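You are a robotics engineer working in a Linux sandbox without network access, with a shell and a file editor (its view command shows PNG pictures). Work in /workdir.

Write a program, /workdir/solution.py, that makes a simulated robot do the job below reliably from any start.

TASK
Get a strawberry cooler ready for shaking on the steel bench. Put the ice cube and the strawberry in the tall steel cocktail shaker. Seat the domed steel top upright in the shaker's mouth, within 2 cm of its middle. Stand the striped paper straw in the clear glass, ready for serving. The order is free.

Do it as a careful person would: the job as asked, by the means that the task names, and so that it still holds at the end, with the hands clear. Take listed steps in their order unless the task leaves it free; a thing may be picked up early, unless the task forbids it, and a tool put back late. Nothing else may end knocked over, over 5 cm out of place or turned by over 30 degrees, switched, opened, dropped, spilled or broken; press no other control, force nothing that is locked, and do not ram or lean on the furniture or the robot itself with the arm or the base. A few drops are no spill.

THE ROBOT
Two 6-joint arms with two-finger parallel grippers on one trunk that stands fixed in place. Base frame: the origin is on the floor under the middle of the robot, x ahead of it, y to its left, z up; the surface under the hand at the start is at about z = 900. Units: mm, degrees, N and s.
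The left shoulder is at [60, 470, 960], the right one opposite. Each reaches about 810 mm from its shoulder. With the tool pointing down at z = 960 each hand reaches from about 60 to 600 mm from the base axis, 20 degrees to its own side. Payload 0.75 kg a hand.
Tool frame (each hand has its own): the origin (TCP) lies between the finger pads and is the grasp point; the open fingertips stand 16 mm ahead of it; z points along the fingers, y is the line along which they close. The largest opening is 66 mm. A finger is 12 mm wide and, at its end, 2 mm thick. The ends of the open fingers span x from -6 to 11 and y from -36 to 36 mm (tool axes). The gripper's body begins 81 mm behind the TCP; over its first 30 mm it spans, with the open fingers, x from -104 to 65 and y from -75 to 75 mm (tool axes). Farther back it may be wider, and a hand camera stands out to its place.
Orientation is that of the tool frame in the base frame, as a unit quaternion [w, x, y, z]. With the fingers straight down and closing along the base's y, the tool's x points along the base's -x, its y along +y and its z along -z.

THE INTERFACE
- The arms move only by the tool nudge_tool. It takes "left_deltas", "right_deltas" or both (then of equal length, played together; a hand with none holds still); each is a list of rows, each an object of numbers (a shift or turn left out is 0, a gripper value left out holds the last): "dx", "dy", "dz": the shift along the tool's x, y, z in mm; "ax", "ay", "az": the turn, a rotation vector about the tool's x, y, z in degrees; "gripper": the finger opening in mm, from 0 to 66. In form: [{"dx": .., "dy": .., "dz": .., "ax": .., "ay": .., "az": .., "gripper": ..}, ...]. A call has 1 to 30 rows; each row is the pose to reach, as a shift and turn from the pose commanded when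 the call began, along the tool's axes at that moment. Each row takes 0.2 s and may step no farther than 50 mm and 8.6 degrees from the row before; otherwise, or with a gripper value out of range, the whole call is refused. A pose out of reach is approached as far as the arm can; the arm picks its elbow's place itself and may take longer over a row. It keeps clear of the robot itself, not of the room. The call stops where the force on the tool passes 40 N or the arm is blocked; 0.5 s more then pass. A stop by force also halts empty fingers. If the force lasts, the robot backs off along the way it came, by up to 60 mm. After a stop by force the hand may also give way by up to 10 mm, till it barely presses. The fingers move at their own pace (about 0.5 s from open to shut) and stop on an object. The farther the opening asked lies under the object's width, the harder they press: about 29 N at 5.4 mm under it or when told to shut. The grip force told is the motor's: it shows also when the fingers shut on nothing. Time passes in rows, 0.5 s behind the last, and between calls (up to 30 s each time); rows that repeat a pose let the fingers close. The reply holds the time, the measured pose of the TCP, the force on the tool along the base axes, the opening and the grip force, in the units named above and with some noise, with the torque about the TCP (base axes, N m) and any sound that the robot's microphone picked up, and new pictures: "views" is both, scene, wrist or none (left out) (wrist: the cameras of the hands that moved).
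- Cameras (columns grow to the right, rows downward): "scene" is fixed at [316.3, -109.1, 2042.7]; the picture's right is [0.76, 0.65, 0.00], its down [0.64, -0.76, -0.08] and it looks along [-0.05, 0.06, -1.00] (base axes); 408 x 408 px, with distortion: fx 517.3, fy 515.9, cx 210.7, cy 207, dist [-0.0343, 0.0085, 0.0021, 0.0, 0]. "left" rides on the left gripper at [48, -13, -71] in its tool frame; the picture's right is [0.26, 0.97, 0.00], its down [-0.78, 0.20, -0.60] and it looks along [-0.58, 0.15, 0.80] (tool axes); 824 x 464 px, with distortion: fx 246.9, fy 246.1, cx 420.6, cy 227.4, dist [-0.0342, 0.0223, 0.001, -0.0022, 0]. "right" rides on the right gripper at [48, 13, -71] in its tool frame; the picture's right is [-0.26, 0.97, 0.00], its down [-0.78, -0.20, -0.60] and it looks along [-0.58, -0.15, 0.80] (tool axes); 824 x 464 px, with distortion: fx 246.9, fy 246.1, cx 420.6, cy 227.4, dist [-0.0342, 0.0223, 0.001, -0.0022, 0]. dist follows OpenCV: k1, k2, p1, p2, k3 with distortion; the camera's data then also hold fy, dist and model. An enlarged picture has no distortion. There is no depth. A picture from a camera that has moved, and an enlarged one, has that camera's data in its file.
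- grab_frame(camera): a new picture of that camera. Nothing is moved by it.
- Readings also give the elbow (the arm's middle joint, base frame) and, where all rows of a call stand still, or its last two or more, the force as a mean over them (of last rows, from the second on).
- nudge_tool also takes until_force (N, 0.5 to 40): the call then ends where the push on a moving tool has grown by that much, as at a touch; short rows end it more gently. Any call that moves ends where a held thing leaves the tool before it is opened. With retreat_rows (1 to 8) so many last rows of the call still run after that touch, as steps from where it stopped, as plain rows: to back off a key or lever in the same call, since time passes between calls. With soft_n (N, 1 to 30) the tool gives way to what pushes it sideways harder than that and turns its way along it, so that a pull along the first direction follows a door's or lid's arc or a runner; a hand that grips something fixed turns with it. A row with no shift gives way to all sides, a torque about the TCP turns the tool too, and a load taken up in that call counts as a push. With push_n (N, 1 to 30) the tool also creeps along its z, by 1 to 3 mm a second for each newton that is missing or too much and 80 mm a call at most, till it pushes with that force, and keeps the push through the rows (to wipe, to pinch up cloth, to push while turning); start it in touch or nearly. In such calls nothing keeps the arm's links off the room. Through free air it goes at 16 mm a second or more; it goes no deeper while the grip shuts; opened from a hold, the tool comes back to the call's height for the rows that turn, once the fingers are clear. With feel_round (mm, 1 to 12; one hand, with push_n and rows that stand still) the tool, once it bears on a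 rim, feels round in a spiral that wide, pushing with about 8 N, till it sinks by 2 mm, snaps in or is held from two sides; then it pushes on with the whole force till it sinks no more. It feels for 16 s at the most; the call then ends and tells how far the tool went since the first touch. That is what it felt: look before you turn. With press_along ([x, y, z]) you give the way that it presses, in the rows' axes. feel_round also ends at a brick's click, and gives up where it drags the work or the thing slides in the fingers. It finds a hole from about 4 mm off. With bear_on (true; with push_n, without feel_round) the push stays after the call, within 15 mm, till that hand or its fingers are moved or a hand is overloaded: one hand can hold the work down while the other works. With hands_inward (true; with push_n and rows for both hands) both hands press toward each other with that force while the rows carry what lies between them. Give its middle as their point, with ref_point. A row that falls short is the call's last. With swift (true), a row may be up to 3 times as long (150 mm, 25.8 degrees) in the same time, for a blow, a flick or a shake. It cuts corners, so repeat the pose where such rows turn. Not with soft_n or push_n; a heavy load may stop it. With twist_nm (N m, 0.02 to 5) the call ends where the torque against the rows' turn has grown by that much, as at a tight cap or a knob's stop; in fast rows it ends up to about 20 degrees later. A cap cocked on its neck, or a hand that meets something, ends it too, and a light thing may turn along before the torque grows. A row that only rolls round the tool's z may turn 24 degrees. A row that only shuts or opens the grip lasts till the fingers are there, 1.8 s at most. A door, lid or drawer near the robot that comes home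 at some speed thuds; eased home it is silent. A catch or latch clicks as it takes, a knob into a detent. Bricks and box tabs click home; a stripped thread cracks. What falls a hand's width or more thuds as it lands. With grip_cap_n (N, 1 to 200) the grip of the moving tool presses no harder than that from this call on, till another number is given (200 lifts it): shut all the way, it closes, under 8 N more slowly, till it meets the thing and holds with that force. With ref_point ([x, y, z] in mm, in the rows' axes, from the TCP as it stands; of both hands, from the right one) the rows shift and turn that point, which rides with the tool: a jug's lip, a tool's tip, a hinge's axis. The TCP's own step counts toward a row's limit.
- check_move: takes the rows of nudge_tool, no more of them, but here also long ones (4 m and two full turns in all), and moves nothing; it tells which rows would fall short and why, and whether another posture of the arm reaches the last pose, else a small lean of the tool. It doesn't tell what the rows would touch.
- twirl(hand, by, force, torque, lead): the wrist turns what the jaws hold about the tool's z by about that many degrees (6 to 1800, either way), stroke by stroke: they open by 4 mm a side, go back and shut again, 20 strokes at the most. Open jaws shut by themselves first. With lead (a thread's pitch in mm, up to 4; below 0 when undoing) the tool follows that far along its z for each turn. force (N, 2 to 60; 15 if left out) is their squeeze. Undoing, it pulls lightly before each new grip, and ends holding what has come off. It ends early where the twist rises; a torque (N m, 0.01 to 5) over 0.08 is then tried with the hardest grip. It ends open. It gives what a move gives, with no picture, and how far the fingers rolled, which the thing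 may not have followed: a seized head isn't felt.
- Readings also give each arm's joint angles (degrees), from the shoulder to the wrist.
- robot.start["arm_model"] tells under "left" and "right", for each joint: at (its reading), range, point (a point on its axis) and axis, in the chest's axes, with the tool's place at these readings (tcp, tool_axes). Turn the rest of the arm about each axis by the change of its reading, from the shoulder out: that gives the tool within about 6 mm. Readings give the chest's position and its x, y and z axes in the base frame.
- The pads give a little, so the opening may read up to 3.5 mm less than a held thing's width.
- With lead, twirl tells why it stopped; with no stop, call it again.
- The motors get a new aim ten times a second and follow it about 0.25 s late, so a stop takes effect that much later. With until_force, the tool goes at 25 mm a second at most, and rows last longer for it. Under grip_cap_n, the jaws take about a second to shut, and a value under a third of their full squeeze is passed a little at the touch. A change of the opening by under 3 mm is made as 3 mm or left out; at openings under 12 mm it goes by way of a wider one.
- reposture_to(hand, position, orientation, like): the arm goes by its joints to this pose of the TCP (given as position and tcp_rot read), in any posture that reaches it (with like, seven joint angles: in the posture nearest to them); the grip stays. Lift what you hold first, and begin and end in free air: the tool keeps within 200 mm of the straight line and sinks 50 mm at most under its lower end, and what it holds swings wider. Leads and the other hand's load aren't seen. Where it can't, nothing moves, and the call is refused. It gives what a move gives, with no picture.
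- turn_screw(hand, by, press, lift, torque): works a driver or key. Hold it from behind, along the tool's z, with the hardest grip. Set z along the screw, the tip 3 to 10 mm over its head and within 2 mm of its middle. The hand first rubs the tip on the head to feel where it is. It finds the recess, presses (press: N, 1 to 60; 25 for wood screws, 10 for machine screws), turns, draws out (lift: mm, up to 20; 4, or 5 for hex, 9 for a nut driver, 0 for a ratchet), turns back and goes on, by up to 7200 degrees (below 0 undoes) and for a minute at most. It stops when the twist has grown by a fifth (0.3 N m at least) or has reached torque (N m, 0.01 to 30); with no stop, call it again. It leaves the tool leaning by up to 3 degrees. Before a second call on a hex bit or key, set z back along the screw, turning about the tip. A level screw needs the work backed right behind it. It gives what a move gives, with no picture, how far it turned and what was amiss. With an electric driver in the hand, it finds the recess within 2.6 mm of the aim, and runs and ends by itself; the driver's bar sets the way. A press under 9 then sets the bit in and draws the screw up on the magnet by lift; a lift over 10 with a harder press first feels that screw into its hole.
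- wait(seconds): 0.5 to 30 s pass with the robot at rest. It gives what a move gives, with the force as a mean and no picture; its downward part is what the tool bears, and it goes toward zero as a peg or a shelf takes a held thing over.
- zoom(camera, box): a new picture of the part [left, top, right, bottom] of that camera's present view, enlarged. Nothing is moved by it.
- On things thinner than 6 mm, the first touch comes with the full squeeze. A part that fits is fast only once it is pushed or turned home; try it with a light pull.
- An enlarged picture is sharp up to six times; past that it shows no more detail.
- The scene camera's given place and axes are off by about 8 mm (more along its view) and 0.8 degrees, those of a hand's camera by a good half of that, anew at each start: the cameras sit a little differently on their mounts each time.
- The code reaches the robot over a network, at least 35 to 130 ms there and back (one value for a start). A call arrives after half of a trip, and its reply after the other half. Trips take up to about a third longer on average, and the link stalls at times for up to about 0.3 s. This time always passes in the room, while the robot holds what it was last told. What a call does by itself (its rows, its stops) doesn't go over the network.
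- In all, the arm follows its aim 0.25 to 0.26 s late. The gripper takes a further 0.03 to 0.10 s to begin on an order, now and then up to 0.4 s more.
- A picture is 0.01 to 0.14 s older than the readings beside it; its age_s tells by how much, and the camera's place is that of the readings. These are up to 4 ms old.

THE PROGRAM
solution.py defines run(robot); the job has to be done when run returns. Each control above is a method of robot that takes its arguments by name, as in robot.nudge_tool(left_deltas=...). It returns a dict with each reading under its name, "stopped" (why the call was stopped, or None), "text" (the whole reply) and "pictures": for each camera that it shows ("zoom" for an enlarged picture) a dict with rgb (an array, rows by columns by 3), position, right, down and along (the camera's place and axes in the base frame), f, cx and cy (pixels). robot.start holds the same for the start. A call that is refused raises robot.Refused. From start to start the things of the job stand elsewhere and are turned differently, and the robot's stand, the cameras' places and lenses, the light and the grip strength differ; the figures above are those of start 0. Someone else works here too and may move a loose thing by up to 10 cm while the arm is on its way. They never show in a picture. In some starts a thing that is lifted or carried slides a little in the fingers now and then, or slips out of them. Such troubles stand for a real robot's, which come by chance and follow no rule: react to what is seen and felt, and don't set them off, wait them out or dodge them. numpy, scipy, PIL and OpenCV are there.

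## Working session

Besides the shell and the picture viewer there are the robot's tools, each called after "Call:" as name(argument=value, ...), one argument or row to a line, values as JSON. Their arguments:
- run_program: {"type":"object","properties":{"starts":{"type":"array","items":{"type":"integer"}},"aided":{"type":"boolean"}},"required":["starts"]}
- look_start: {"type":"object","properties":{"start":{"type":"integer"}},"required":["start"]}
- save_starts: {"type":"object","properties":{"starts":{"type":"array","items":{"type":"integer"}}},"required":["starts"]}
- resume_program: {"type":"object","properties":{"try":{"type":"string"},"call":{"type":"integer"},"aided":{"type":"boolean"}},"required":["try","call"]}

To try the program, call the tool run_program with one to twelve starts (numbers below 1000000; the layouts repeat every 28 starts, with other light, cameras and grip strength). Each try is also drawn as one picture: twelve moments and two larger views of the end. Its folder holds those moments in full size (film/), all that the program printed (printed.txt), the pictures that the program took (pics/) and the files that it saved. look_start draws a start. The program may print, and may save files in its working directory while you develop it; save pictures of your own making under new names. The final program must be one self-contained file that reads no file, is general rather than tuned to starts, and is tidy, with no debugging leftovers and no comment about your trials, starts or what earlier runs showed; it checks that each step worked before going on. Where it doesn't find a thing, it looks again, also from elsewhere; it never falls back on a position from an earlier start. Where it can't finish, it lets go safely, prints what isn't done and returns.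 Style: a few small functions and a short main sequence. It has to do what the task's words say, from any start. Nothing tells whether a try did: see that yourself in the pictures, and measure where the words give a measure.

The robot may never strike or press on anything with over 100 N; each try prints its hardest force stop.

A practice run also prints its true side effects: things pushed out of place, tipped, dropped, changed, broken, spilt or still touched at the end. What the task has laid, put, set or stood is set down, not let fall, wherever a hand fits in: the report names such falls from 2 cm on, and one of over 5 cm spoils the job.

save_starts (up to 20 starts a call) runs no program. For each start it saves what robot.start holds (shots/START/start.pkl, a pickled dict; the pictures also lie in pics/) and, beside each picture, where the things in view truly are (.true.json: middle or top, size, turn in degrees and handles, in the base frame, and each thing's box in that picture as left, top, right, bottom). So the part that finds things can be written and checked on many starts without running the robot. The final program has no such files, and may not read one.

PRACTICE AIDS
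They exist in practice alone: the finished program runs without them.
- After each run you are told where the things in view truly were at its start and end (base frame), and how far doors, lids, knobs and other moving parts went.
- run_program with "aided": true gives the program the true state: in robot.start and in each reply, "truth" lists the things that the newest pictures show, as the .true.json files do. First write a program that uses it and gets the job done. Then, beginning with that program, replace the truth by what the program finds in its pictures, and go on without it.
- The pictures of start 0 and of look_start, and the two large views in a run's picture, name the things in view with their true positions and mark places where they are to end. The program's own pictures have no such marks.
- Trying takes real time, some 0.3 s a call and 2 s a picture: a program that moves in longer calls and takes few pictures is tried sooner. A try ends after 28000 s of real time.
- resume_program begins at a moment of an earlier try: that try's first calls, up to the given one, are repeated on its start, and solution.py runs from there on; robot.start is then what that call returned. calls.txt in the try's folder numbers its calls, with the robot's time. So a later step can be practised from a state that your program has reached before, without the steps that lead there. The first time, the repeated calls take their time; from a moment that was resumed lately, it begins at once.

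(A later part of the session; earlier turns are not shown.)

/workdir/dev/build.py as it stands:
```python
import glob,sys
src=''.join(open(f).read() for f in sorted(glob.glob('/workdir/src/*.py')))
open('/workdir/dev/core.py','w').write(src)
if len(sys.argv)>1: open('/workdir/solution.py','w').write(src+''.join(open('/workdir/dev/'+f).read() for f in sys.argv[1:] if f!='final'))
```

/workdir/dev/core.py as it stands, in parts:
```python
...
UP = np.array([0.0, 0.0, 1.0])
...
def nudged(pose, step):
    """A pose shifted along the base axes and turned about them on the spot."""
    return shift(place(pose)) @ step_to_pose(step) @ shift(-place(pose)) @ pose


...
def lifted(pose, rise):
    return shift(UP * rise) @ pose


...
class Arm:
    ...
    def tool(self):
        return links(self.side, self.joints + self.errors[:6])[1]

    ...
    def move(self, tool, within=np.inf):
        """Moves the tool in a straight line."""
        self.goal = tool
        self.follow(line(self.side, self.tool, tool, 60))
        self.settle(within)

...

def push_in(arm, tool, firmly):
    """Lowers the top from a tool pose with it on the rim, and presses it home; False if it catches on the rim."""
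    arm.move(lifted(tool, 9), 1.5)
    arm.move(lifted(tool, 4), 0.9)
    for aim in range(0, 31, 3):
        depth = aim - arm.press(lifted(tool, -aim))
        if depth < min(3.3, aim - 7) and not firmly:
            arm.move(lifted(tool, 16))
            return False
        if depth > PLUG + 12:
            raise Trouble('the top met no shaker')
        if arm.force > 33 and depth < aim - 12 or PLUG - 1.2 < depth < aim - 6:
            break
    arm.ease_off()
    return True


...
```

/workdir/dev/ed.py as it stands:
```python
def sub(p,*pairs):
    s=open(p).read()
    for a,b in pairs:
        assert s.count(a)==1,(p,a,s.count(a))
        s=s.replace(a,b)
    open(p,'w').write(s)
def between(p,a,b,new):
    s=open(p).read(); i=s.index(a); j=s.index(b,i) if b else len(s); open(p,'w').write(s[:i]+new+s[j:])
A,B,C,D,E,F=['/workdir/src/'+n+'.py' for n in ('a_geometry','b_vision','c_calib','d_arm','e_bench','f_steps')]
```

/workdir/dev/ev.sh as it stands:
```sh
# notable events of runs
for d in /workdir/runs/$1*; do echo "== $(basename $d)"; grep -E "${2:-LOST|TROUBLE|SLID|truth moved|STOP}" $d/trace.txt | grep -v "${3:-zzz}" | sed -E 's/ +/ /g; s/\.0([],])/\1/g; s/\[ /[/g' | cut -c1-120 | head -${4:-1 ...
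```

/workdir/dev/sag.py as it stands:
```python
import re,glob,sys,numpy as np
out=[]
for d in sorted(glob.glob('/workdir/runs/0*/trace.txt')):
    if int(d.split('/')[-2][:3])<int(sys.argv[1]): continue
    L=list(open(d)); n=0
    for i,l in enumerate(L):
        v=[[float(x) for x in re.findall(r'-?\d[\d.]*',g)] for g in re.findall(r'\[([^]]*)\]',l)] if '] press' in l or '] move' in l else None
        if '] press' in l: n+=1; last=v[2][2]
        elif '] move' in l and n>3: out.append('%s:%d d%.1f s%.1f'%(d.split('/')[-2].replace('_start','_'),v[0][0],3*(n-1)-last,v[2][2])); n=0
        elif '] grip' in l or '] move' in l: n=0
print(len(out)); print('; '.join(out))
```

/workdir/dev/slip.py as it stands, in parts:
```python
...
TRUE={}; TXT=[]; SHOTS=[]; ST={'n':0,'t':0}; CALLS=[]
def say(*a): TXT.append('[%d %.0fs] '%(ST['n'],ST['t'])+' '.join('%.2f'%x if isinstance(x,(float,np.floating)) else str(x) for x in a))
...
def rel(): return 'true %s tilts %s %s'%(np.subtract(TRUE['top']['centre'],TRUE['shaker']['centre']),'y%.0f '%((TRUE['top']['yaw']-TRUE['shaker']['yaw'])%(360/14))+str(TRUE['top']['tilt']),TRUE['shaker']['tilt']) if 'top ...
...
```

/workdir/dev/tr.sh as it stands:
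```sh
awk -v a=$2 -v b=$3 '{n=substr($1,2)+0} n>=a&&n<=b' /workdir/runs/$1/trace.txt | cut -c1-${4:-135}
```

```bash
cd /workdir; cat > /tmp/e1.py <<'E'
import sys; sys.path.insert(0,'/workdir/dev')
from ed import *
sub(F,('''def push_in(arm, tool, firmly):''','''def work_free(arm, tool):
    """Lifts a top that has caught on the rim, with a twist so that the shaker stays on the bench."""
    for rise, twist in ((2, 0), (2, 6), (6, -6), (16, 0)):
        arm.move(nudged(tool, np.r_[UP * rise, UP * twist]))


def push_in(arm, tool, firmly):'''),
('''            arm.move(lifted(tool, 16))
            return False''','''            work_free(arm, tool)
            return False'''))
E
python3 /tmp/e1.py; python3 dev/build.py; sh dev/tr.sh 044_start1003 140 151
cat > dev/x2.py <<'E'
def firm(bench):
    arm=bench.arms[0]; t=lifted(arm.tool,2.4)
    def show(w): bench.robot.grab_frame(camera='scene'); say('phase',w,arm.tool[2,3]-t[2,3],TRUE['shaker']['centre'],TRUE['shaker']['yaw'],rel())
    show('start')
    for rise, twist in ((2, 0), (2, 6), (6, -6), (16, 0)):
        arm.move(nudged(t, np.r_[UP * rise, UP * twist])); show((rise,twist))
E
python3 dev/exp.py x2.py 044_start1003:149:firm 044_start1006:214:firm 044_start1001:143:firm
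```

```text
[141 311s] pinpoint top [40, 42, 44] score 0.58 [ 580.3   -5.7 1061.7] tilt [ 0.8 -2.2] err [ 581.    -7.5 1108.1] None
[141 311s] pinpoint shaker [40, 42, 44] score 0.77 [581.   -6.2 900. ] tilt [ 0.  -0.3] err [581.   -6.6 971. ] None
[141 311s] pinpoint shaker [40, 42, 44] score 0.32 [585.4 -10.2 928.4] tilt [-0.  -0.1] err [585.3 -10.3 999.4] None
[141 311s] confirm shaker [40, 42, 44] score 0.79 vis 2.03 err [581.1  -6.9 970.8]
[143 316s] move right [ 579.   -7. 1129.] h30 l75 off [ 0.   1.2 -0.5] [-4.8, -5.3, 0.2]
[144 318s] move right [ 579.   -7. 1124.] h30 l75 off [-0.2 -0.4  0.9] [14.9, 21.4, -1.6]
[145 320s] press [ 579.   -7. 1120.] h30 l75 off [ 0.9 -0.9  0.9] [-1.2, 1.8, 4.1] 
[146 321s] press [ 579.   -7. 1117.] h30 l75 off [ 1.1 -0.9  1.7] [5.2, 3.5, 4.7] 
[147 323s] press [ 579.   -7. 1114.] h30 l75 off [ 0.7 -0.4  4.3] [2.8, 3.5, 4.9] 
[148 324s] press [ 579.   -7. 1111.] h30 l75 off [0.5 0.  6.9] [-1.2, -2.7, 3.9] 
[149 325s] press [ 579.   -7. 1108.] h30 l75 off [0.7 0.1 9.6] [7.6, 10.1, 8.8] 
[150 327s] move right [ 579.   -7. 1136.] h30 l75 off [ 1.5  0.4 -9. ] [-12.6, -16.9, -5.9]
[150 327s] plan onto the shaker 9.73
```

Call:
resume_program(
  try="044_start1003",
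  call=149,
  aided=true,
)

```text
start 1003: the program ran to its end; ended at 334 s after 11 calls; force stops 0; side effects: shaker lid is still touched; picture: runs/054_start1003/film.png
truly, at the start (base frame, mm): ice cube middle [472.0, -241.0, 912.0], turned 97.0 degrees; cocktail shaker middle [581.0, -8.0, 971.0], turned -87.0 degrees; hulled strawberry middle [500.0, 99.0, 916.0], turned -115.0 degrees; shaker top middle [538.0, -152.0, 946.0], turned -96.0 degrees; paper straw middle [475.0, 56.0, 904.0], turned -90.0 degrees; water glass top [617.0, 178.0, 912.0], turned -136.0 degrees; probe thermometer middle [591.0, 450.0, 909.0], turned -90.0 degrees; microwave door middle [704.0, 366.0, 1051.0], turned to -0.0 degrees (shut 0.0, open 100.0); mini oven temperature dial middle [734.0, -492.0, 1093.0], turned to 0.0 degrees (shut 0.0, open 270.0)
truly, at the end (base frame, mm): cocktail shaker middle [580.0, -9.0, 971.0], turned -82.0 degrees; hulled strawberry middle [573.0, -17.0, 941.0], turned 85.0 degrees; shaker top middle [582.0, -10.0, 1101.0], turned -82.0 degrees; paper straw middle [475.0, 56.0, 904.0], turned -90.0 degrees; water glass top [617.0, 178.0, 912.0], turned -136.0 degrees; microwave time dial middle [677.0, 121.0, 1057.0], turned to 0.0 degrees (shut 0.0, open 330.0); microwave start button middle [686.0, 99.0, 950.0], slid to -0.0 (shut 0.0, open 2.0); microwave stop button middle [686.0, 143.0, 950.0], slid to -0.0 (shut 0.0, open 2.0); water glass middle [617.0, 178.0, 949.0], turned -136.0 degrees; mini oven door middle [749.0, -272.0, 1044.0], turned to -0.0 degrees (shut 0.0, open 88.0); microwave door middle [704.0, 366.0, 1051.0], turned to -0.0 degrees (shut 0.0, open 100.0)
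truly, parts that move: microwave door turns from 0 (shut) to 100 (open) degrees: -0 at the start, -0 to -0 on the way, -0 at the end; mini oven temperature dial turns from 0 (shut) to 270 (open) degrees: 0 at the start, 0 to 0 on the way, 0 at the end; microwave time dial turns from 0 (shut) to 330 (open) degrees: 0 at the start, 0 to 0 on the way, 0 at the end; microwave start button slides from 0 (shut) to 2 (open) mm: -0 at the start, -0 to -0 on the way, -0 at the end; microwave stop button slides from 0 (shut) to 2 (open) mm: -0 at the start, -0 to -0 on the way, -0 at the end; mini oven door turns from 0 (shut) to 88 (open) degrees: -0 at the start, -0 to -0 on the way, -0 at the end
```

```bash
cd /workdir; grep -E "phase|heard" runs/054_start1003/trace.txt | cut -c1-150
```

```text
[3 326s] phase start -2.40 [581.0, -8.0, 971.0] -86.00 true [  0.   0. 115.] tilts y5 3 0
[5 329s] phase (2, 0) 0.06 [583.0, -10.0, 973.0] -87.00 true [ -1.   0. 115.] tilts y5 4 0
[7 330s] phase (2, 6) -2.17 [583.0, -8.0, 971.0] -81.00 true [ -1.   0. 115.] tilts y5 4 0
[9 332s] phase (6, -6) 2.67 [580.0, -9.0, 971.0] -82.00 true [  0.   5. 120.] tilts y21 4 0
[11 334s] phase (16, 0) 13.01 [580.0, -9.0, 971.0] -82.00 true [  2.  -1. 130.] tilts y0 4 0
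```

```bash
cd /workdir; python3 dev/build.py trace.py; rm -rf dev/src_055; cp -r src dev/src_055; python3 -c "import solution"; df -h /workdir | tail -1
```

```text
/dev/vda        252G  5.9G   76G   8% /
```

Call:
run_program(
  starts=[1008,1009,1010,1011,1012,1013,1014,1015],
)

```text
start 1008: the program ran to its end; ended at 434 s after 212 calls; force stops 0; side effects: none; picture: runs/055_start1008/film.png
truly, at the start (base frame, mm): ice cube middle [451.0, -231.0, 912.0], turned -171.0 degrees; cocktail shaker middle [448.0, -79.0, 971.0], turned 126.0 degrees; hulled strawberry middle [287.0, -161.0, 916.0], turned 33.0 degrees; shaker top middle [321.0, -304.0, 946.0], turned 89.0 degrees; paper straw middle [332.0, 4.0, 904.0], turned -93.0 degrees; water glass top [439.0, 130.0, 912.0], turned 150.0 degrees; probe thermometer middle [467.0, 393.0, 909.0], turned -93.0 degrees; microwave door middle [576.0, 303.0, 1051.0], turned to 0.0 degrees (shut 0.0, open 100.0); mini oven door middle [591.0, -336.0, 1044.0], turned to -0.0 degrees (shut 0.0, open 88.0); soup bowl middle [433.0, 795.0, 926.0], turned -92.0 degrees; water glass middle [439.0, 130.0, 949.0], turned 150.0 degrees; microwave time dial middle [538.0, 60.0, 1057.0], turned to 0.0 degrees (shut 0.0, open 330.0)
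truly, at the end (base frame, mm): cocktail shaker middle [449.0, -78.0, 971.0], turned 126.0 degrees; shaker top middle [449.0, -77.0, 1079.0], turned 124.0 degrees; paper straw middle [428.0, 157.0, 1000.0], turned 29.0 degrees; water glass top [439.0, 130.0, 912.0], turned 150.0 degrees; probe thermometer middle [467.0, 393.0, 909.0], turned -93.0 degrees; mini oven temperature dial middle [565.0, -555.0, 1093.0], turned to 0.0 degrees (shut 0.0, open 270.0); microwave door middle [576.0, 303.0, 1051.0], turned to 0.0 degrees (shut 0.0, open 100.0); mini oven door middle [591.0, -336.0, 1044.0], turned to -0.0 degrees (shut 0.0, open 88.0); mini oven timer dial middle [565.0, -555.0, 994.0], turned to 0.0 degrees (shut 0.0, open 270.0); water glass middle [439.0, 130.0, 949.0], turned 150.0 degrees
truly, parts that move: microwave door turns from 0 (shut) to 100 (open) degrees: 0 at the start, 0 to 0 on the way, 0 at the end; mini oven door turns from 0 (shut) to 88 (open) degrees: -0 at the start, -0 to -0 on the way, -0 at the end; microwave time dial turns from 0 (shut) to 330 (open) degrees: 0 at the start, 0 to 0 on the way, 0 at the end; microwave stop button slides from 0 (shut) to 2 (open) mm: -0 at the start, -0 to -0 on the way, -0 at the end; microwave start button slides from 0 (shut) to 2 (open) mm: -0 at the start, -0 to -0 on the way, -0 at the end; mini oven temperature dial turns from 0 (shut) to 270 (open) degrees: 0 at the start, 0 to 0 on the way, 0 at the end; mini oven timer dial turns from 0 (shut) to 270 (open) degrees: 0 at the start, 0 to 0 on the way, 0 at the end; microwave turntable turns from 0 (shut) to 90 (open) degrees: 0 at the start, 0 to 0 on the way, 0 at the end

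start 1009: the program ran to its end; ended at 586 s after 289 calls; force stops 0; side effects: none; picture: runs/055_start1009/film.png
truly, at the start (base frame, mm): ice cube middle [345.0, -280.0, 912.0], turned -95.0 degrees; cocktail shaker middle [435.0, -88.0, 971.0], turned -103.0 degrees; hulled strawberry middle [305.0, -108.0, 916.0], turned 111.0 degrees; shaker top middle [447.0, -336.0, 946.0], turned -135.0 degrees; paper straw middle [319.0, -3.0, 904.0], turned -93.0 degrees; water glass top [422.0, 91.0, 912.0], turned 149.0 degrees; probe thermometer middle [452.0, 386.0, 909.0], turned -93.0 degrees; microwave door middle [561.0, 296.0, 1051.0], turned to 0.0 degrees (shut 0.0, open 100.0); mini oven door middle [579.0, -343.0, 1044.0], turned to -0.0 degrees (shut 0.0, open 88.0); soup bowl middle [416.0, 788.0, 926.0], turned -92.0 degrees; microwave time dial middle [524.0, 53.0, 1057.0], turned to 0.0 degrees (shut 0.0, open 330.0)
truly, at the end (base frame, mm): cocktail shaker middle [435.0, -88.0, 971.0], turned -105.0 degrees; shaker top middle [435.0, -88.0, 1078.0], turned -86.0 degrees; paper straw middle [396.0, 106.0, 998.0], turned 134.0 degrees; water glass top [422.0, 91.0, 912.0], turned 149.0 degrees; probe thermometer middle [452.0, 386.0, 909.0], turned -93.0 degrees; microwave door middle [561.0, 296.0, 1051.0], turned to 0.0 degrees (shut 0.0, open 100.0); mini oven temperature dial middle [554.0, -562.0, 1093.0], turned to 0.0 degrees (shut 0.0, open 270.0); mini oven door middle [579.0, -343.0, 1044.0], turned to -0.0 degrees (shut 0.0, open 88.0); mini oven timer dial middle [554.0, -562.0, 994.0], turned to 0.0 degrees (shut 0.0, open 270.0); water glass middle [422.0, 91.0, 949.0], turned 149.0 degrees
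truly, parts that move: microwave door turns from 0 (shut) to 100 (open) degrees: 0 at the start, 0 to 0 on the way, 0 at the end; mini oven door turns from 0 (shut) to 88 (open) degrees: -0 at the start, -0 to -0 on the way, -0 at the end; microwave time dial turns from 0 (shut) to 330 (open) degrees: 0 at the start, 0 to 0 on the way, 0 at the end; mini oven temperature dial turns from 0 (shut) to 270 (open) degrees: 0 at the start, 0 to 0 on the way, 0 at the end; microwave stop button slides from 0 (shut) to 2 (open) mm: -0 at the start, -0 to -0 on the way, -0 at the end; microwave start button slides from 0 (shut) to 2 (open) mm: -0 at the start, -0 to -0 on the way, -0 at the end; mini oven timer dial turns from 0 (shut) to 270 (open) degrees: 0 at the start, 0 to 0 on the way, 0 at the end; microwave turntable turns from 0 (shut) to 90 (open) degrees: 0 at the start, 0 to 0 on the way, 0 at the end
trouble: the straw is not firmly in the fingers

start 1010: the program ran to its end; ended at 531 s after 257 calls; force stops 0; side effects: none; picture: runs/055_start1010/film.png
truly, at the start (base frame, mm): ice cube middle [285.0, -88.0, 912.0], turned 61.0 degrees; cocktail shaker middle [433.0, -48.0, 971.0], turned -111.0 degrees; hulled strawberry middle [294.0, 3.0, 916.0], turned -148.0 degrees; shaker top middle [332.0, -215.0, 946.0], turned -50.0 degrees; paper straw middle [300.0, 43.0, 904.0], turned -87.0 degrees; water glass top [409.0, 125.0, 912.0], turned -78.0 degrees; probe thermometer middle [392.0, 444.0, 909.0], turned -87.0 degrees; microwave door middle [510.0, 366.0, 1051.0], turned to 0.0 degrees (shut 0.0, open 100.0); mini oven temperature dial middle [591.0, -488.0, 1093.0], turned to 0.0 degrees (shut 0.0, open 270.0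); mini oven timer dial middle [591.0, -488.0, 994.0], turned to 0.0 degrees (shut 0.0, open 270.0); mini oven door middle [594.0, -268.0, 1044.0], turned to -0.0 degrees (shut 0.0, open 88.0); microwave time dial middle [498.0, 120.0, 1057.0], turned to 0.0 degrees (shut 0.0, open 330.0); water glass middle [409.0, 125.0, 949.0], turned -78.0 degrees; soup bowl middle [315.0, 840.0, 926.0], turned -86.0 degrees
truly, at the end (base frame, mm): cocktail shaker middle [434.0, -46.0, 971.0], turned -112.0 degrees; shaker top middle [433.0, -46.0, 1079.0], turned -13.0 degrees; paper straw middle [396.0, 151.0, 1000.0], turned 24.0 degrees; water glass top [409.0, 125.0, 912.0], turned -78.0 degrees; probe thermometer middle [392.0, 444.0, 909.0], turned -87.0 degrees; microwave door middle [510.0, 366.0, 1051.0], turned to 0.0 degrees (shut 0.0, open 100.0); mini oven temperature dial middle [591.0, -488.0, 1093.0], turned to 0.0 degrees (shut 0.0, open 270.0); microwave time dial middle [498.0, 120.0, 1057.0], turned to 0.0 degrees (shut 0.0, open 330.0); water glass middle [409.0, 125.0, 949.0], turned -78.0 degrees; mini oven door middle [594.0, -268.0, 1044.0], turned to -0.0 degrees (shut 0.0, open 88.0); mini oven timer dial middle [591.0, -488.0, 994.0], turned to 0.0 degrees (shut 0.0, open 270.0); microwave stop button middle [506.0, 143.0, 950.0], slid to -0.0 (shut 0.0, open 2.0); microwave start button middle [508.0, 99.0, 950.0], slid to -0.0 (shut 0.0, open 2.0)
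truly, parts that move: microwave door turns from 0 (shut) to 100 (open) degrees: 0 at the start, 0 to 0 on the way, 0 at the end; mini oven temperature dial turns from 0 (shut) to 270 (open) degrees: 0 at the start, 0 to 0 on the way, 0 at the end; mini oven timer dial turns from 0 (shut) to 270 (open) degrees: 0 at the start, 0 to 0 on the way, 0 at the end; mini oven door turns from 0 (shut) to 88 (open) degrees: -0 at the start, -0 to -0 on the way, -0 at the end; microwave time dial turns from 0 (shut) to 330 (open) degrees: 0 at the start, 0 to 0 on the way, 0 at the end; microwave start button slides from 0 (shut) to 2 (open) mm: -0 at the start, -0 to -0 on the way, -0 at the end; microwave stop button slides from 0 (shut) to 2 (open) mm: -0 at the start, -0 to -0 on the way, -0 at the end; microwave turntable turns from 0 (shut) to 90 (open) degrees: 0 at the start, 0 to 0 on the way, 0 at the end

start 1011: the program ran to its end; ended at 503 s after 255 calls; force stops 0; side effects: none; picture: runs/055_start1011/film.png
truly, at the start (base frame, mm): ice cube middle [313.0, -134.0, 912.0], turned 75.0 degrees; cocktail shaker middle [428.0, -79.0, 971.0], turned -20.0 degrees; hulled strawberry middle [325.0, -76.0, 916.0], turned -155.0 degrees; shaker top middle [378.0, -226.0, 946.0], turned 39.0 degrees; paper straw middle [333.0, 35.0, 904.0], turned -88.0 degrees; water glass top [436.0, 111.0, 912.0], turned -107.0 degrees; probe thermometer middle [435.0, 433.0, 909.0], turned -88.0 degrees; microwave door middle [551.0, 353.0, 1051.0], turned to 0.0 degrees (shut 0.0, open 100.0); mini oven temperature dial middle [612.0, -503.0, 1093.0], turned to 0.0 degrees (shut 0.0, open 270.0); mini oven timer dial middle [612.0, -503.0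, 994.0], turned to 0.0 degrees (shut 0.0, open 270.0); mini oven door middle [619.0, -283.0, 1044.0], turned to -0.0 degrees (shut 0.0, open 88.0); soup bowl middle [367.0, 831.0, 926.0], turned -87.0 degrees; microwave time dial middle [533.0, 107.0, 1057.0], turned to 0.0 degrees (shut 0.0, open 330.0); water glass middle [436.0, 111.0, 949.0], turned -107.0 degrees
truly, at the end (base frame, mm): cocktail shaker middle [429.0, -77.0, 971.0], turned -23.0 degrees; shaker top middle [429.0, -77.0, 1079.0], turned 77.0 degrees; paper straw middle [422.0, 137.0, 998.0], turned 38.0 degrees; water glass top [436.0, 111.0, 912.0], turned -107.0 degrees; probe thermometer middle [435.0, 433.0, 909.0], turned -88.0 degrees; microwave door middle [551.0, 353.0, 1051.0], turned to 0.0 degrees (shut 0.0, open 100.0); mini oven temperature dial middle [612.0, -503.0, 1093.0], turned to 0.0 degrees (shut 0.0, open 270.0); mini oven door middle [619.0, -283.0, 1044.0], turned to -0.0 degrees (shut 0.0, open 88.0); water glass middle [436.0, 111.0, 949.0], turned -107.0 degrees; mini oven timer dial middle [612.0, -503.0, 994.0], turned to 0.0 degrees (shut 0.0, open 270.0); microwave time dial middle [533.0, 107.0, 1057.0], turned to 0.0 degrees (shut 0.0, open 330.0)
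truly, parts that move: microwave door turns from 0 (shut) to 100 (open) degrees: 0 at the start, 0 to 0 on the way, 0 at the end; mini oven temperature dial turns from 0 (shut) to 270 (open) degrees: 0 at the start, 0 to 0 on the way, 0 at the end; mini oven timer dial turns from 0 (shut) to 270 (open) degrees: 0 at the start, 0 to 0 on the way, 0 at the end; mini oven door turns from 0 (shut) to 88 (open) degrees: -0 at the start, -0 to -0 on the way, -0 at the end; microwave time dial turns from 0 (shut) to 330 (open) degrees: 0 at the start, 0 to 0 on the way, 0 at the end; microwave start button slides from 0 (shut) to 2 (open) mm: -0 at the start, -0 to -0 on the way, -0 at the end; microwave stop button slides from 0 (shut) to 2 (open) mm: -0 at the start, -0 to -0 on the way, -0 at the end; microwave turntable turns from 0 (shut) to 90 (open) degrees: 0 at the start, 0 to 0 on the way, 0 at the end

start 1012: the program ran to its end; ended at 516 s after 259 calls; force stops 0; side effects: none; picture: runs/055_start1012/film.png
truly, at the start (base frame, mm): ice cube middle [348.0, -112.0, 912.0], turned 109.0 degrees; cocktail shaker middle [483.0, -66.0, 971.0], turned 77.0 degrees; hulled strawberry middle [397.0, -72.0, 916.0], turned -136.0 degrees; shaker top middle [416.0, -236.0, 946.0], turned 81.0 degrees; paper straw middle [348.0, 45.0, 904.0], turned -85.0 degrees; water glass top [425.0, 178.0, 912.0], turned -56.0 degrees; probe thermometer middle [430.0, 448.0, 909.0], turned -85.0 degrees; microwave door middle [550.0, 373.0, 1051.0], turned to 0.0 degrees (shut 0.0, open 100.0); mini oven temperature dial middle [652.0, -479.0, 1093.0], turned to 0.0 degrees (shut 0.0, open 270.0); water glass middle [425.0, 178.0, 949.0], turned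 -56.0 degrees; mini oven timer dial middle [652.0, -479.0, 994.0], turned to 0.0 degrees (shut 0.0, open 270.0); mini oven door middle [649.0, -258.0, 1044.0], turned to -0.0 degrees (shut 0.0, open 88.0); microwave time dial middle [544.0, 127.0, 1057.0], turned to 0.0 degrees (shut 0.0, open 330.0); soup bowl middle [344.0, 842.0, 926.0], turned -84.0 degrees
truly, at the end (base frame, mm): cocktail shaker middle [483.0, -64.0, 971.0], turned 73.0 degrees; shaker top middle [483.0, -63.0, 1079.0], turned 122.0 degrees; paper straw middle [395.0, 184.0, 999.0], turned 75.0 degrees; water glass top [425.0, 178.0, 912.0], turned -56.0 degrees; probe thermometer middle [430.0, 448.0, 909.0], turned -85.0 degrees; microwave door middle [550.0, 373.0, 1051.0], turned to 0.0 degrees (shut 0.0, open 100.0); water glass middle [425.0, 178.0, 949.0], turned -56.0 degrees; microwave time dial middle [544.0, 127.0, 1057.0], turned to 0.0 degrees (shut 0.0, open 330.0); mini oven temperature dial middle [652.0, -479.0, 1093.0], turned to 0.0 degrees (shut 0.0, open 270.0); mini oven door middle [649.0, -258.0, 1044.0], turned to -0.0 degrees (shut 0.0, open 88.0); microwave stop button middle [551.0, 150.0, 950.0], slid to -0.0 (shut 0.0, open 2.0); mini oven timer dial middle [652.0, -479.0, 994.0], turned to 0.0 degrees (shut 0.0, open 270.0)
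truly, parts that move: microwave door turns from 0 (shut) to 100 (open) degrees: 0 at the start, 0 to 0 on the way, 0 at the end; mini oven temperature dial turns from 0 (shut) to 270 (open) degrees: 0 at the start, 0 to 0 on the way, 0 at the end; mini oven timer dial turns from 0 (shut) to 270 (open) degrees: 0 at the start, 0 to 0 on the way, 0 at the end; mini oven door turns from 0 (shut) to 88 (open) degrees: -0 at the start, -0 to -0 on the way, -0 at the end; microwave time dial turns from 0 (shut) to 330 (open) degrees: 0 at the start, 0 to 0 on the way, 0 at the end; microwave stop button slides from 0 (shut) to 2 (open) mm: -0 at the start, -0 to -0 on the way, -0 at the end; microwave start button slides from 0 (shut) to 2 (open) mm: -0 at the start, -0 to -0 on the way, -0 at the end; microwave turntable turns from 0 (shut) to 90 (open) degrees: 0 at the start, 0 to 0 on the way, 0 at the end

start 1013: the program ran to its end; ended at 486 s after 241 calls; force stops 0; side effects: none; picture: runs/055_start1013/film.png
truly, at the start (base frame, mm): ice cube middle [264.0, -289.0, 912.0], turned 61.0 degrees; cocktail shaker middle [437.0, -84.0, 971.0], turned -86.0 degrees; hulled strawberry middle [304.0, -79.0, 916.0], turned 142.0 degrees; shaker top middle [316.0, -198.0, 946.0], turned 6.0 degrees; paper straw middle [321.0, 10.0, 904.0], turned -92.0 degrees; water glass top [385.0, 127.0, 912.0], turned 51.0 degrees; probe thermometer middle [447.0, 401.0, 909.0], turned -92.0 degrees; mini oven temperature dial middle [567.0, -544.0, 1093.0], turned to 0.0 degrees (shut 0.0, open 270.0); microwave door middle [558.0, 314.0, 1051.0], turned to 0.0 degrees (shut 0.0, open 100.0); mini oven timer dial middle [567.0, -544.0, 994.0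], turned to 0.0 degrees (shut 0.0, open 270.0); mini oven door middle [588.0, -324.0, 1044.0], turned to -0.0 degrees (shut 0.0, open 88.0); water glass middle [385.0, 127.0, 949.0], turned 51.0 degrees; soup bowl middle [404.0, 803.0, 926.0], turned -91.0 degrees
truly, at the end (base frame, mm): cocktail shaker middle [438.0, -83.0, 971.0], turned -86.0 degrees; shaker top middle [438.0, -83.0, 1078.0], turned 26.0 degrees; paper straw middle [362.0, 146.0, 999.0], turned 58.0 degrees; water glass top [385.0, 127.0, 912.0], turned 51.0 degrees; probe thermometer middle [447.0, 401.0, 909.0], turned -92.0 degrees; microwave door middle [558.0, 314.0, 1051.0], turned to 0.0 degrees (shut 0.0, open 100.0); mini oven temperature dial middle [567.0, -544.0, 1093.0], turned to 0.0 degrees (shut 0.0, open 270.0); mini oven door middle [588.0, -324.0, 1044.0], turned to -0.0 degrees (shut 0.0, open 88.0); water glass middle [385.0, 127.0, 949.0], turned 51.0 degrees; mini oven timer dial middle [567.0, -544.0, 994.0], turned to 0.0 degrees (shut 0.0, open 270.0); microwave time dial middle [525.0, 70.0, 1057.0], turned to 0.0 degrees (shut 0.0, open 330.0)
truly, parts that move: mini oven temperature dial turns from 0 (shut) to 270 (open) degrees: 0 at the start, 0 to 0 on the way, 0 at the end; microwave door turns from 0 (shut) to 100 (open) degrees: 0 at the start, 0 to 0 on the way, 0 at the end; mini oven timer dial turns from 0 (shut) to 270 (open) degrees: 0 at the start, 0 to 0 on the way, 0 at the end; mini oven door turns from 0 (shut) to 88 (open) degrees: -0 at the start, -0 to -0 on the way, -0 at the end; microwave time dial turns from 0 (shut) to 330 (open) degrees: 0 at the start, 0 to 0 on the way, 0 at the end; microwave start button slides from 0 (shut)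 to 2 (open) mm: -0 at the start, -0 to -0 on the way, -0 at the end; microwave stop button slides from 0 (shut) to 2 (open) mm: -0 at the start, -0 to -0 on the way, -0 at the end; microwave turntable turns from 0 (shut) to 90 (open) degrees: 0 at the start, 0 to 0 on the way, 0 at the end

start 1014: the program ran to its end; ended at 517 s after 255 calls; force stops 0; side effects: none; picture: runs/055_start1014/film.png
truly, at the start (base frame, mm): ice cube middle [393.0, -133.0, 912.0], turned -23.0 degrees; cocktail shaker middle [474.0, -89.0, 971.0], turned 174.0 degrees; hulled strawberry middle [335.0, -110.0, 916.0], turned -89.0 degrees; shaker top middle [463.0, -260.0, 946.0], turned 46.0 degrees; paper straw middle [326.0, 27.0, 904.0], turned -85.0 degrees; water glass top [422.0, 185.0, 912.0], turned 78.0 degrees; probe thermometer middle [406.0, 430.0, 909.0], turned -85.0 degrees; microwave door middle [526.0, 357.0, 1051.0], turned to 0.0 degrees (shut 0.0, open 100.0); mini oven temperature dial middle [635.0, -495.0, 1093.0], turned to 0.0 degrees (shut 0.0, open 270.0); mini oven timer dial middle [635.0, -495.0, 994.0], turned to 0.0 degrees (shut 0.0, open 270.0); water glass middle [422.0, 185.0, 949.0], turned 78.0 degrees; mini oven door middle [630.0, -274.0, 1044.0], turned to -0.0 degrees (shut 0.0, open 88.0); soup bowl middle [317.0, 824.0, 926.0], turned -84.0 degrees; microwave time dial middle [522.0, 111.0, 1057.0], turned to 0.0 degrees (shut 0.0, open 330.0)
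truly, at the end (base frame, mm): cocktail shaker middle [475.0, -89.0, 971.0], turned 175.0 degrees; shaker top middle [475.0, -88.0, 1078.0], turned 89.0 degrees; paper straw middle [392.0, 192.0, 999.0], turned 62.0 degrees; water glass top [422.0, 185.0, 912.0], turned 78.0 degrees; probe thermometer middle [406.0, 430.0, 909.0], turned -85.0 degrees; microwave door middle [526.0, 357.0, 1051.0], turned to 0.0 degrees (shut 0.0, open 100.0); water glass middle [422.0, 185.0, 949.0], turned 78.0 degrees; mini oven temperature dial middle [635.0, -495.0, 1093.0], turned to 0.0 degrees (shut 0.0, open 270.0); microwave time dial middle [522.0, 111.0, 1057.0], turned to 0.0 degrees (shut 0.0, open 330.0); mini oven door middle [630.0, -274.0, 1044.0], turned to -0.0 degrees (shut 0.0, open 88.0); mini oven timer dial middle [635.0, -495.0, 994.0], turned to 0.0 degrees (shut 0.0, open 270.0); microwave stop button middle [529.0, 133.0, 950.0], slid to -0.0 (shut 0.0, open 2.0)
truly, parts that move: microwave door turns from 0 (shut) to 100 (open) degrees: 0 at the start, 0 to 0 on the way, 0 at the end; mini oven temperature dial turns from 0 (shut) to 270 (open) degrees: 0 at the start, 0 to 0 on the way, 0 at the end; mini oven timer dial turns from 0 (shut) to 270 (open) degrees: 0 at the start, 0 to 0 on the way, 0 at the end; mini oven door turns from 0 (shut) to 88 (open) degrees: -0 at the start, -0 to -0 on the way, -0 at the end; microwave time dial turns from 0 (shut) to 330 (open) degrees: 0 at the start, 0 to 0 on the way, 0 at the end; microwave stop button slides from 0 (shut) to 2 (open) mm: -0 at the start, -0 to -0 on the way, -0 at the end; microwave start button slides from 0 (shut) to 2 (open) mm: -0 at the start, -0 to -0 on the way, -0 at the end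; microwave turntable turns from 0 (shut) to 90 (open) degrees: 0 at the start, 0 to 0 on the way, 0 at the end

start 1015: the program ran to its end; ended at 557 s after 280 calls; force stops 0; side effects: none; picture: runs/055_start1015/film.png
truly, at the start (base frame, mm): ice cube middle [457.0, -216.0, 912.0], turned -136.0 degrees; cocktail shaker middle [619.0, -139.0, 971.0], turned -176.0 degrees; hulled strawberry middle [493.0, -142.0, 916.0], turned -25.0 degrees; shaker top middle [606.0, -266.0, 946.0], turned -44.0 degrees; paper straw middle [508.0, 1.0, 904.0], turned -93.0 degrees; water glass top [549.0, 98.0, 912.0], turned -31.0 degrees; probe thermometer middle [645.0, 389.0, 909.0], turned -93.0 degrees
truly, at the end (base frame, mm): cocktail shaker middle [621.0, -138.0, 971.0], turned 167.0 degrees; shaker top middle [621.0, -138.0, 1078.0], turned -71.0 degrees; paper straw middle [536.0, 124.0, 1000.0], turned 36.0 degrees; water glass top [549.0, 98.0, 912.0], turned -31.0 degrees; probe thermometer middle [645.0, 389.0, 909.0], turned -93.0 degrees
truly, parts that move: mini oven door turns from 0 (shut) to 88 (open) degrees: -0 at the start, -0 to -0 on the way, -0 at the end; microwave time dial turns from 0 (shut) to 330 (open) degrees: 0 at the start, 0 to 0 on the way, 0 at the end; mini oven temperature dial turns from 0 (shut) to 270 (open) degrees: 0 at the start, 0 to 0 on the way, 0 at the end; mini oven timer dial turns from 0 (shut) to 270 (open) degrees: 0 at the start, 0 to 0 on the way, 0 at the end; microwave stop button slides from 0 (shut) to 2 (open) mm: -0 at the start, -0 to -0 on the way, -0 at the end; microwave start button slides from 0 (shut) to 2 (open) mm: -0 at the start, -0 to -0 on the way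, -0 at the end; microwave door turns from 0 (shut) to 100 (open) degrees: 0 at the start, 0 to 0 on the way, 0 at the end; microwave turntable turns from 0 (shut) to 90 (open) degrees: 0 at the start, 0 to 0 on the way, 0 at the end
```

```bash
cd /workdir; sh dev/ev.sh 055 "LOST|TROUBLE|STOP|heard|end;" zzz 10; python3 dev/sag.py 55; grep -n -B22 -A12 "TROUBLE" runs/055_start1009/trace.txt | cut -c1-125
```

```text
== 055_start1008
[62 169s] heard: thud
[96 232s] heard: thud
[212 434s] end; real 943.10 cpu 106.66 MB 328
== 055_start1009
[66 172s] heard: thud
[100 232s] heard: thud
[202 403s] LOST straw [59] score 0.09 vis 1.00 err [315.4 -4.5 904. ]
[222 451s] TROUBLE the straw is not firmly in the fingers
[289 586s] end; real 1218.74 cpu 132.45 MB 328
== 055_start1010
[43 141s] LOST ice [18] score 0.06 vis 1.00 err [286.7 -79.8 912.4]
[75 202s] heard: thud
[257 531s] end; real 1109.36 cpu 113.10 MB 328
== 055_start1011
[63 170s] heard: thud
[96 229s] heard: thud
[255 503s] end; real 1089.27 cpu 114.73 MB 328
== 055_start1012
[36 93s] LOST ice [16] score 0.14 vis 1.00 err [349.2 -110.1 912.2]
[74 190s] heard: thud
[109 255s] heard: thud
[259 516s] end; real 1088.44 cpu 110.77 MB 328
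== 055_start1013
[43 135s] LOST glass [18] score 0.22 vis 0.80 err [383.8 129.4 949.5]
[55 160s] LOST glass [23] score 0.20 vis 0.80 err [384.7 132.6 949.4]
[90 223s] heard: thud
[123 282s] heard: thud
[241 486s] end; real 1003.51 cpu 111.91 MB 328
== 055_start1014
[41 136s] LOST top [17] score 0.05 vis 0.56 err [462.8 -262.4 947.1]
[77 200s] heard: thud
[255 517s] end; real 1098.28 cpu 111.56 MB 328
== 055_start1015
[67 178s] heard: thud
[103 245s] heard: thud
[280 557s] end; real 1171.04 cpu 109.31 MB 328
8
055_1009:150 d1.6 s-2.1; 055_1010:156 d1.7 s-2.0; 055_1011:138 d1.8 s-0.8; 055_1011:161 d1.6 s-0.6; 055_1012:160 d3.0 s0.9; 055_1014:159 d-0.4 s-0.8; 055_1015:154 d-0.4 s-1.0; 055_1015:180 d1.8 s-4.3
143-[200 401s] confirm straw [58] score 0.79 vis 1.00 err [314.4  -4.9 903.9]
144-[201 403s] move left [222.  -1. 931.] h-3 l15 off [0.2 0.9 0.9] [0.7, -4.6, 6.6]
145-[202 403s] LOST straw [59] score 0.09 vis 1.00 err [315.4  -4.5 904. ]
146-[203 409s] travel left [ 250.  400. 1170.] h-15 l10 off [ 0.1 -2.7  1.1] cost 51.91
147-[204 413s] travel right [ 166. -188. 1190.] h60 l55 off [-3.7  0.5  0.7] cost 12.45
148-[206 418s] travel right [ 310. -373. 1190.] h100 l55 off [ 2.1 -2.  -3. ] cost 17.66
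149-[207 418s] find straw [60, 61] score 0.59 vis 2.00 err [397.8  10.8 904.2] tilt 90 None
150-[207 418s] plan to the straw 108.73
151-[208 432s] travel right [ 250. -400. 1170.] h15 l10 off [1.  0.8 1. ] cost 12.39
152-[209 437s] travel left [ 275.   16. 1045.] h-2 l15 off [4.6 2.3 1.1] cost 10.84
153-[210 438s] grip left 30 -> 30.10 0.00
154-[211 440s] move left [ 275.   16. 1045.] h-2 l15 off [ 2.1 -0.3 -2.5] [2.3, -7.0, 6.9]
155-[212 440s] confirm straw [62] score 0.75 vis 1.00 err [397.3  10.6 904.1]
156-[213 442s] move left [294.  15. 973.] h-2 l15 off [-1.1  0.1 -1. ] [0.9, -4.1, 6.7]
157-[214 442s] confirm straw [63] score 0.78 vis 1.00 err [397.7  10.4 903.9]
158-[215 443s] move left [305.  14. 934.] h-2 l15 off [ 1.  -0.3  0.5] [1.3, -3.8, 7.1]
159-[216 443s] confirm straw [64] score 0.83 vis 1.00 err [397.6  10.2 903.7]
160-[217 445s] move left [309.  14. 919.] h-2 l15 off [-0.2  0.4 -0.3] [1.7, -4.7, 6.4]
161-[218 445s] confirm straw [65] score 0.85 vis 1.00 err [398.5  10.5 903.7]
162-[219 447s] grip left 18.20 -> 17.30 0.30
163-[220 448s] grip left 10.50 -> 11.40 2.30
164-[221 449s] grip left 7.75 -> 11.40 2.00
165:[222 451s] TROUBLE the straw is not firmly in the fingers
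166-[224 454s] grip left 31.40 -> 30.70 0.10
167-[225 455s] move left [293.  15. 976.] h-1 l15 off [ 1.5 -0.6  0.1] [0.7, 2.4, -9.5]
168-[226 457s] grip left 66 -> 65.90 0.00
169-[227 462s] travel left [ 250.  400. 1170.] h-15 l10 off [-0.4 -2.  -1.3] cost 40.49
170-[228 466s] travel right [ 166. -188. 1190.] h60 l55 off [-3.9  1.2  1.7] cost 12.46
171-[230 471s] travel right [ 310. -373. 1190.] h100 l55 off [-0.4 -2.7  0.9] cost 17.66
172-[231 471s] find straw [66, 67] score 0.59 vis 2.00 err [398.   10.8 904.2] tilt 90 None
173-[231 471s] plan to the straw 108.64
174-[232 485s] travel right [ 250. -400. 1170.] h15 l10 off [2.  2.4 2. ] cost 12.89
175-[233 490s] travel left [ 275.   16. 1045.] h-2 l15 off [ 2.8 -0.6  4.4] cost 10.79
176-[234 491s] grip left 30 -> 30.10 0.00
177-[235 492s] move left [ 275.   16. 1045.] h-2 l15 off [ 0.1 -0.4  1.1] [9.2, -24.2, 8.6]
```

```bash
cd /workdir; sh dev/tr.sh 055_start1009 241 289 125 | grep -v "travel\|plan"
```

```text
[242 500s] move left [305.  14. 934.] h-2 l15 off [-1.   1.1 -1.5] [0.3, -0.6, 3.6]
[243 500s] confirm straw [70] score 0.83 vis 1.00 err [398.   10.7 903.6]
[245 503s] move left [309.  14. 919.] h-2 l15 off [-0.7 -0.4 -0.8] [4.7, -12.8, -3.1]
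[246 503s] confirm straw [71] score 0.83 vis 1.00 err [398.7  10.7 903.7]
[247 505s] grip left 18.20 -> 17.00 0.00
[248 507s] grip left 10.50 -> 11.00 0.10
[249 508s] grip left 7.35 -> 7.40 4.30
[251 511s] move left [308.  14. 931.] h-2 l15 off [ 1.6 -1.   6.9] [3.3, -9.5, -4.0]
[253 514s] move left [308.  14. 959.] h-2 l15 off [ 0.8  1.5 -0.6] [0.5, 1.5, -8.9]
[268 546s] sight_straw [73, 75, 77] score 0.86 vis 2.70 [ 394.    99.7 1117.9] tilt 166.10 err [ 394.    99.7 1117.9] None fr
[268 546s] confirm glass [73, 75, 77] score 0.70 vis 2.67 err [417.3  89.4 949.5]
[270 549s] move left [ 363.  125. 1197.] h-30 l90 off [-1.1 -0.5  0. ] [4.8, -2.0, -6.2]
[273 555s] move left [ 363.  125. 1112.] h-30 l90 off [0.6 0.4 1.7] [-4.4, 10.7, -0.6]
[274 557s] move left [ 363.  125. 1092.] h-30 l90 off [ 0.3  0.  -0.1] [1.7, -0.9, 7.0]
[275 558s] grip left 24 -> 24.30 0.00
[276 560s] move left [ 363.  124. 1152.] h-30 l90 off [ 0.3 -0.3 -5. ] [-1.1, -0.5, -8.9]
[277 561s] grip left 66 -> 65.90 0.10
[286 571s] sight_straw [79, 81, 83] score 0.84 vis 2.86 [391.7 103.9 998.1] tilt 32.20 err [391.7 103.9 998.1] None from gues
[289 586s] end; real 1218.74 cpu 132.45 MB 328
```

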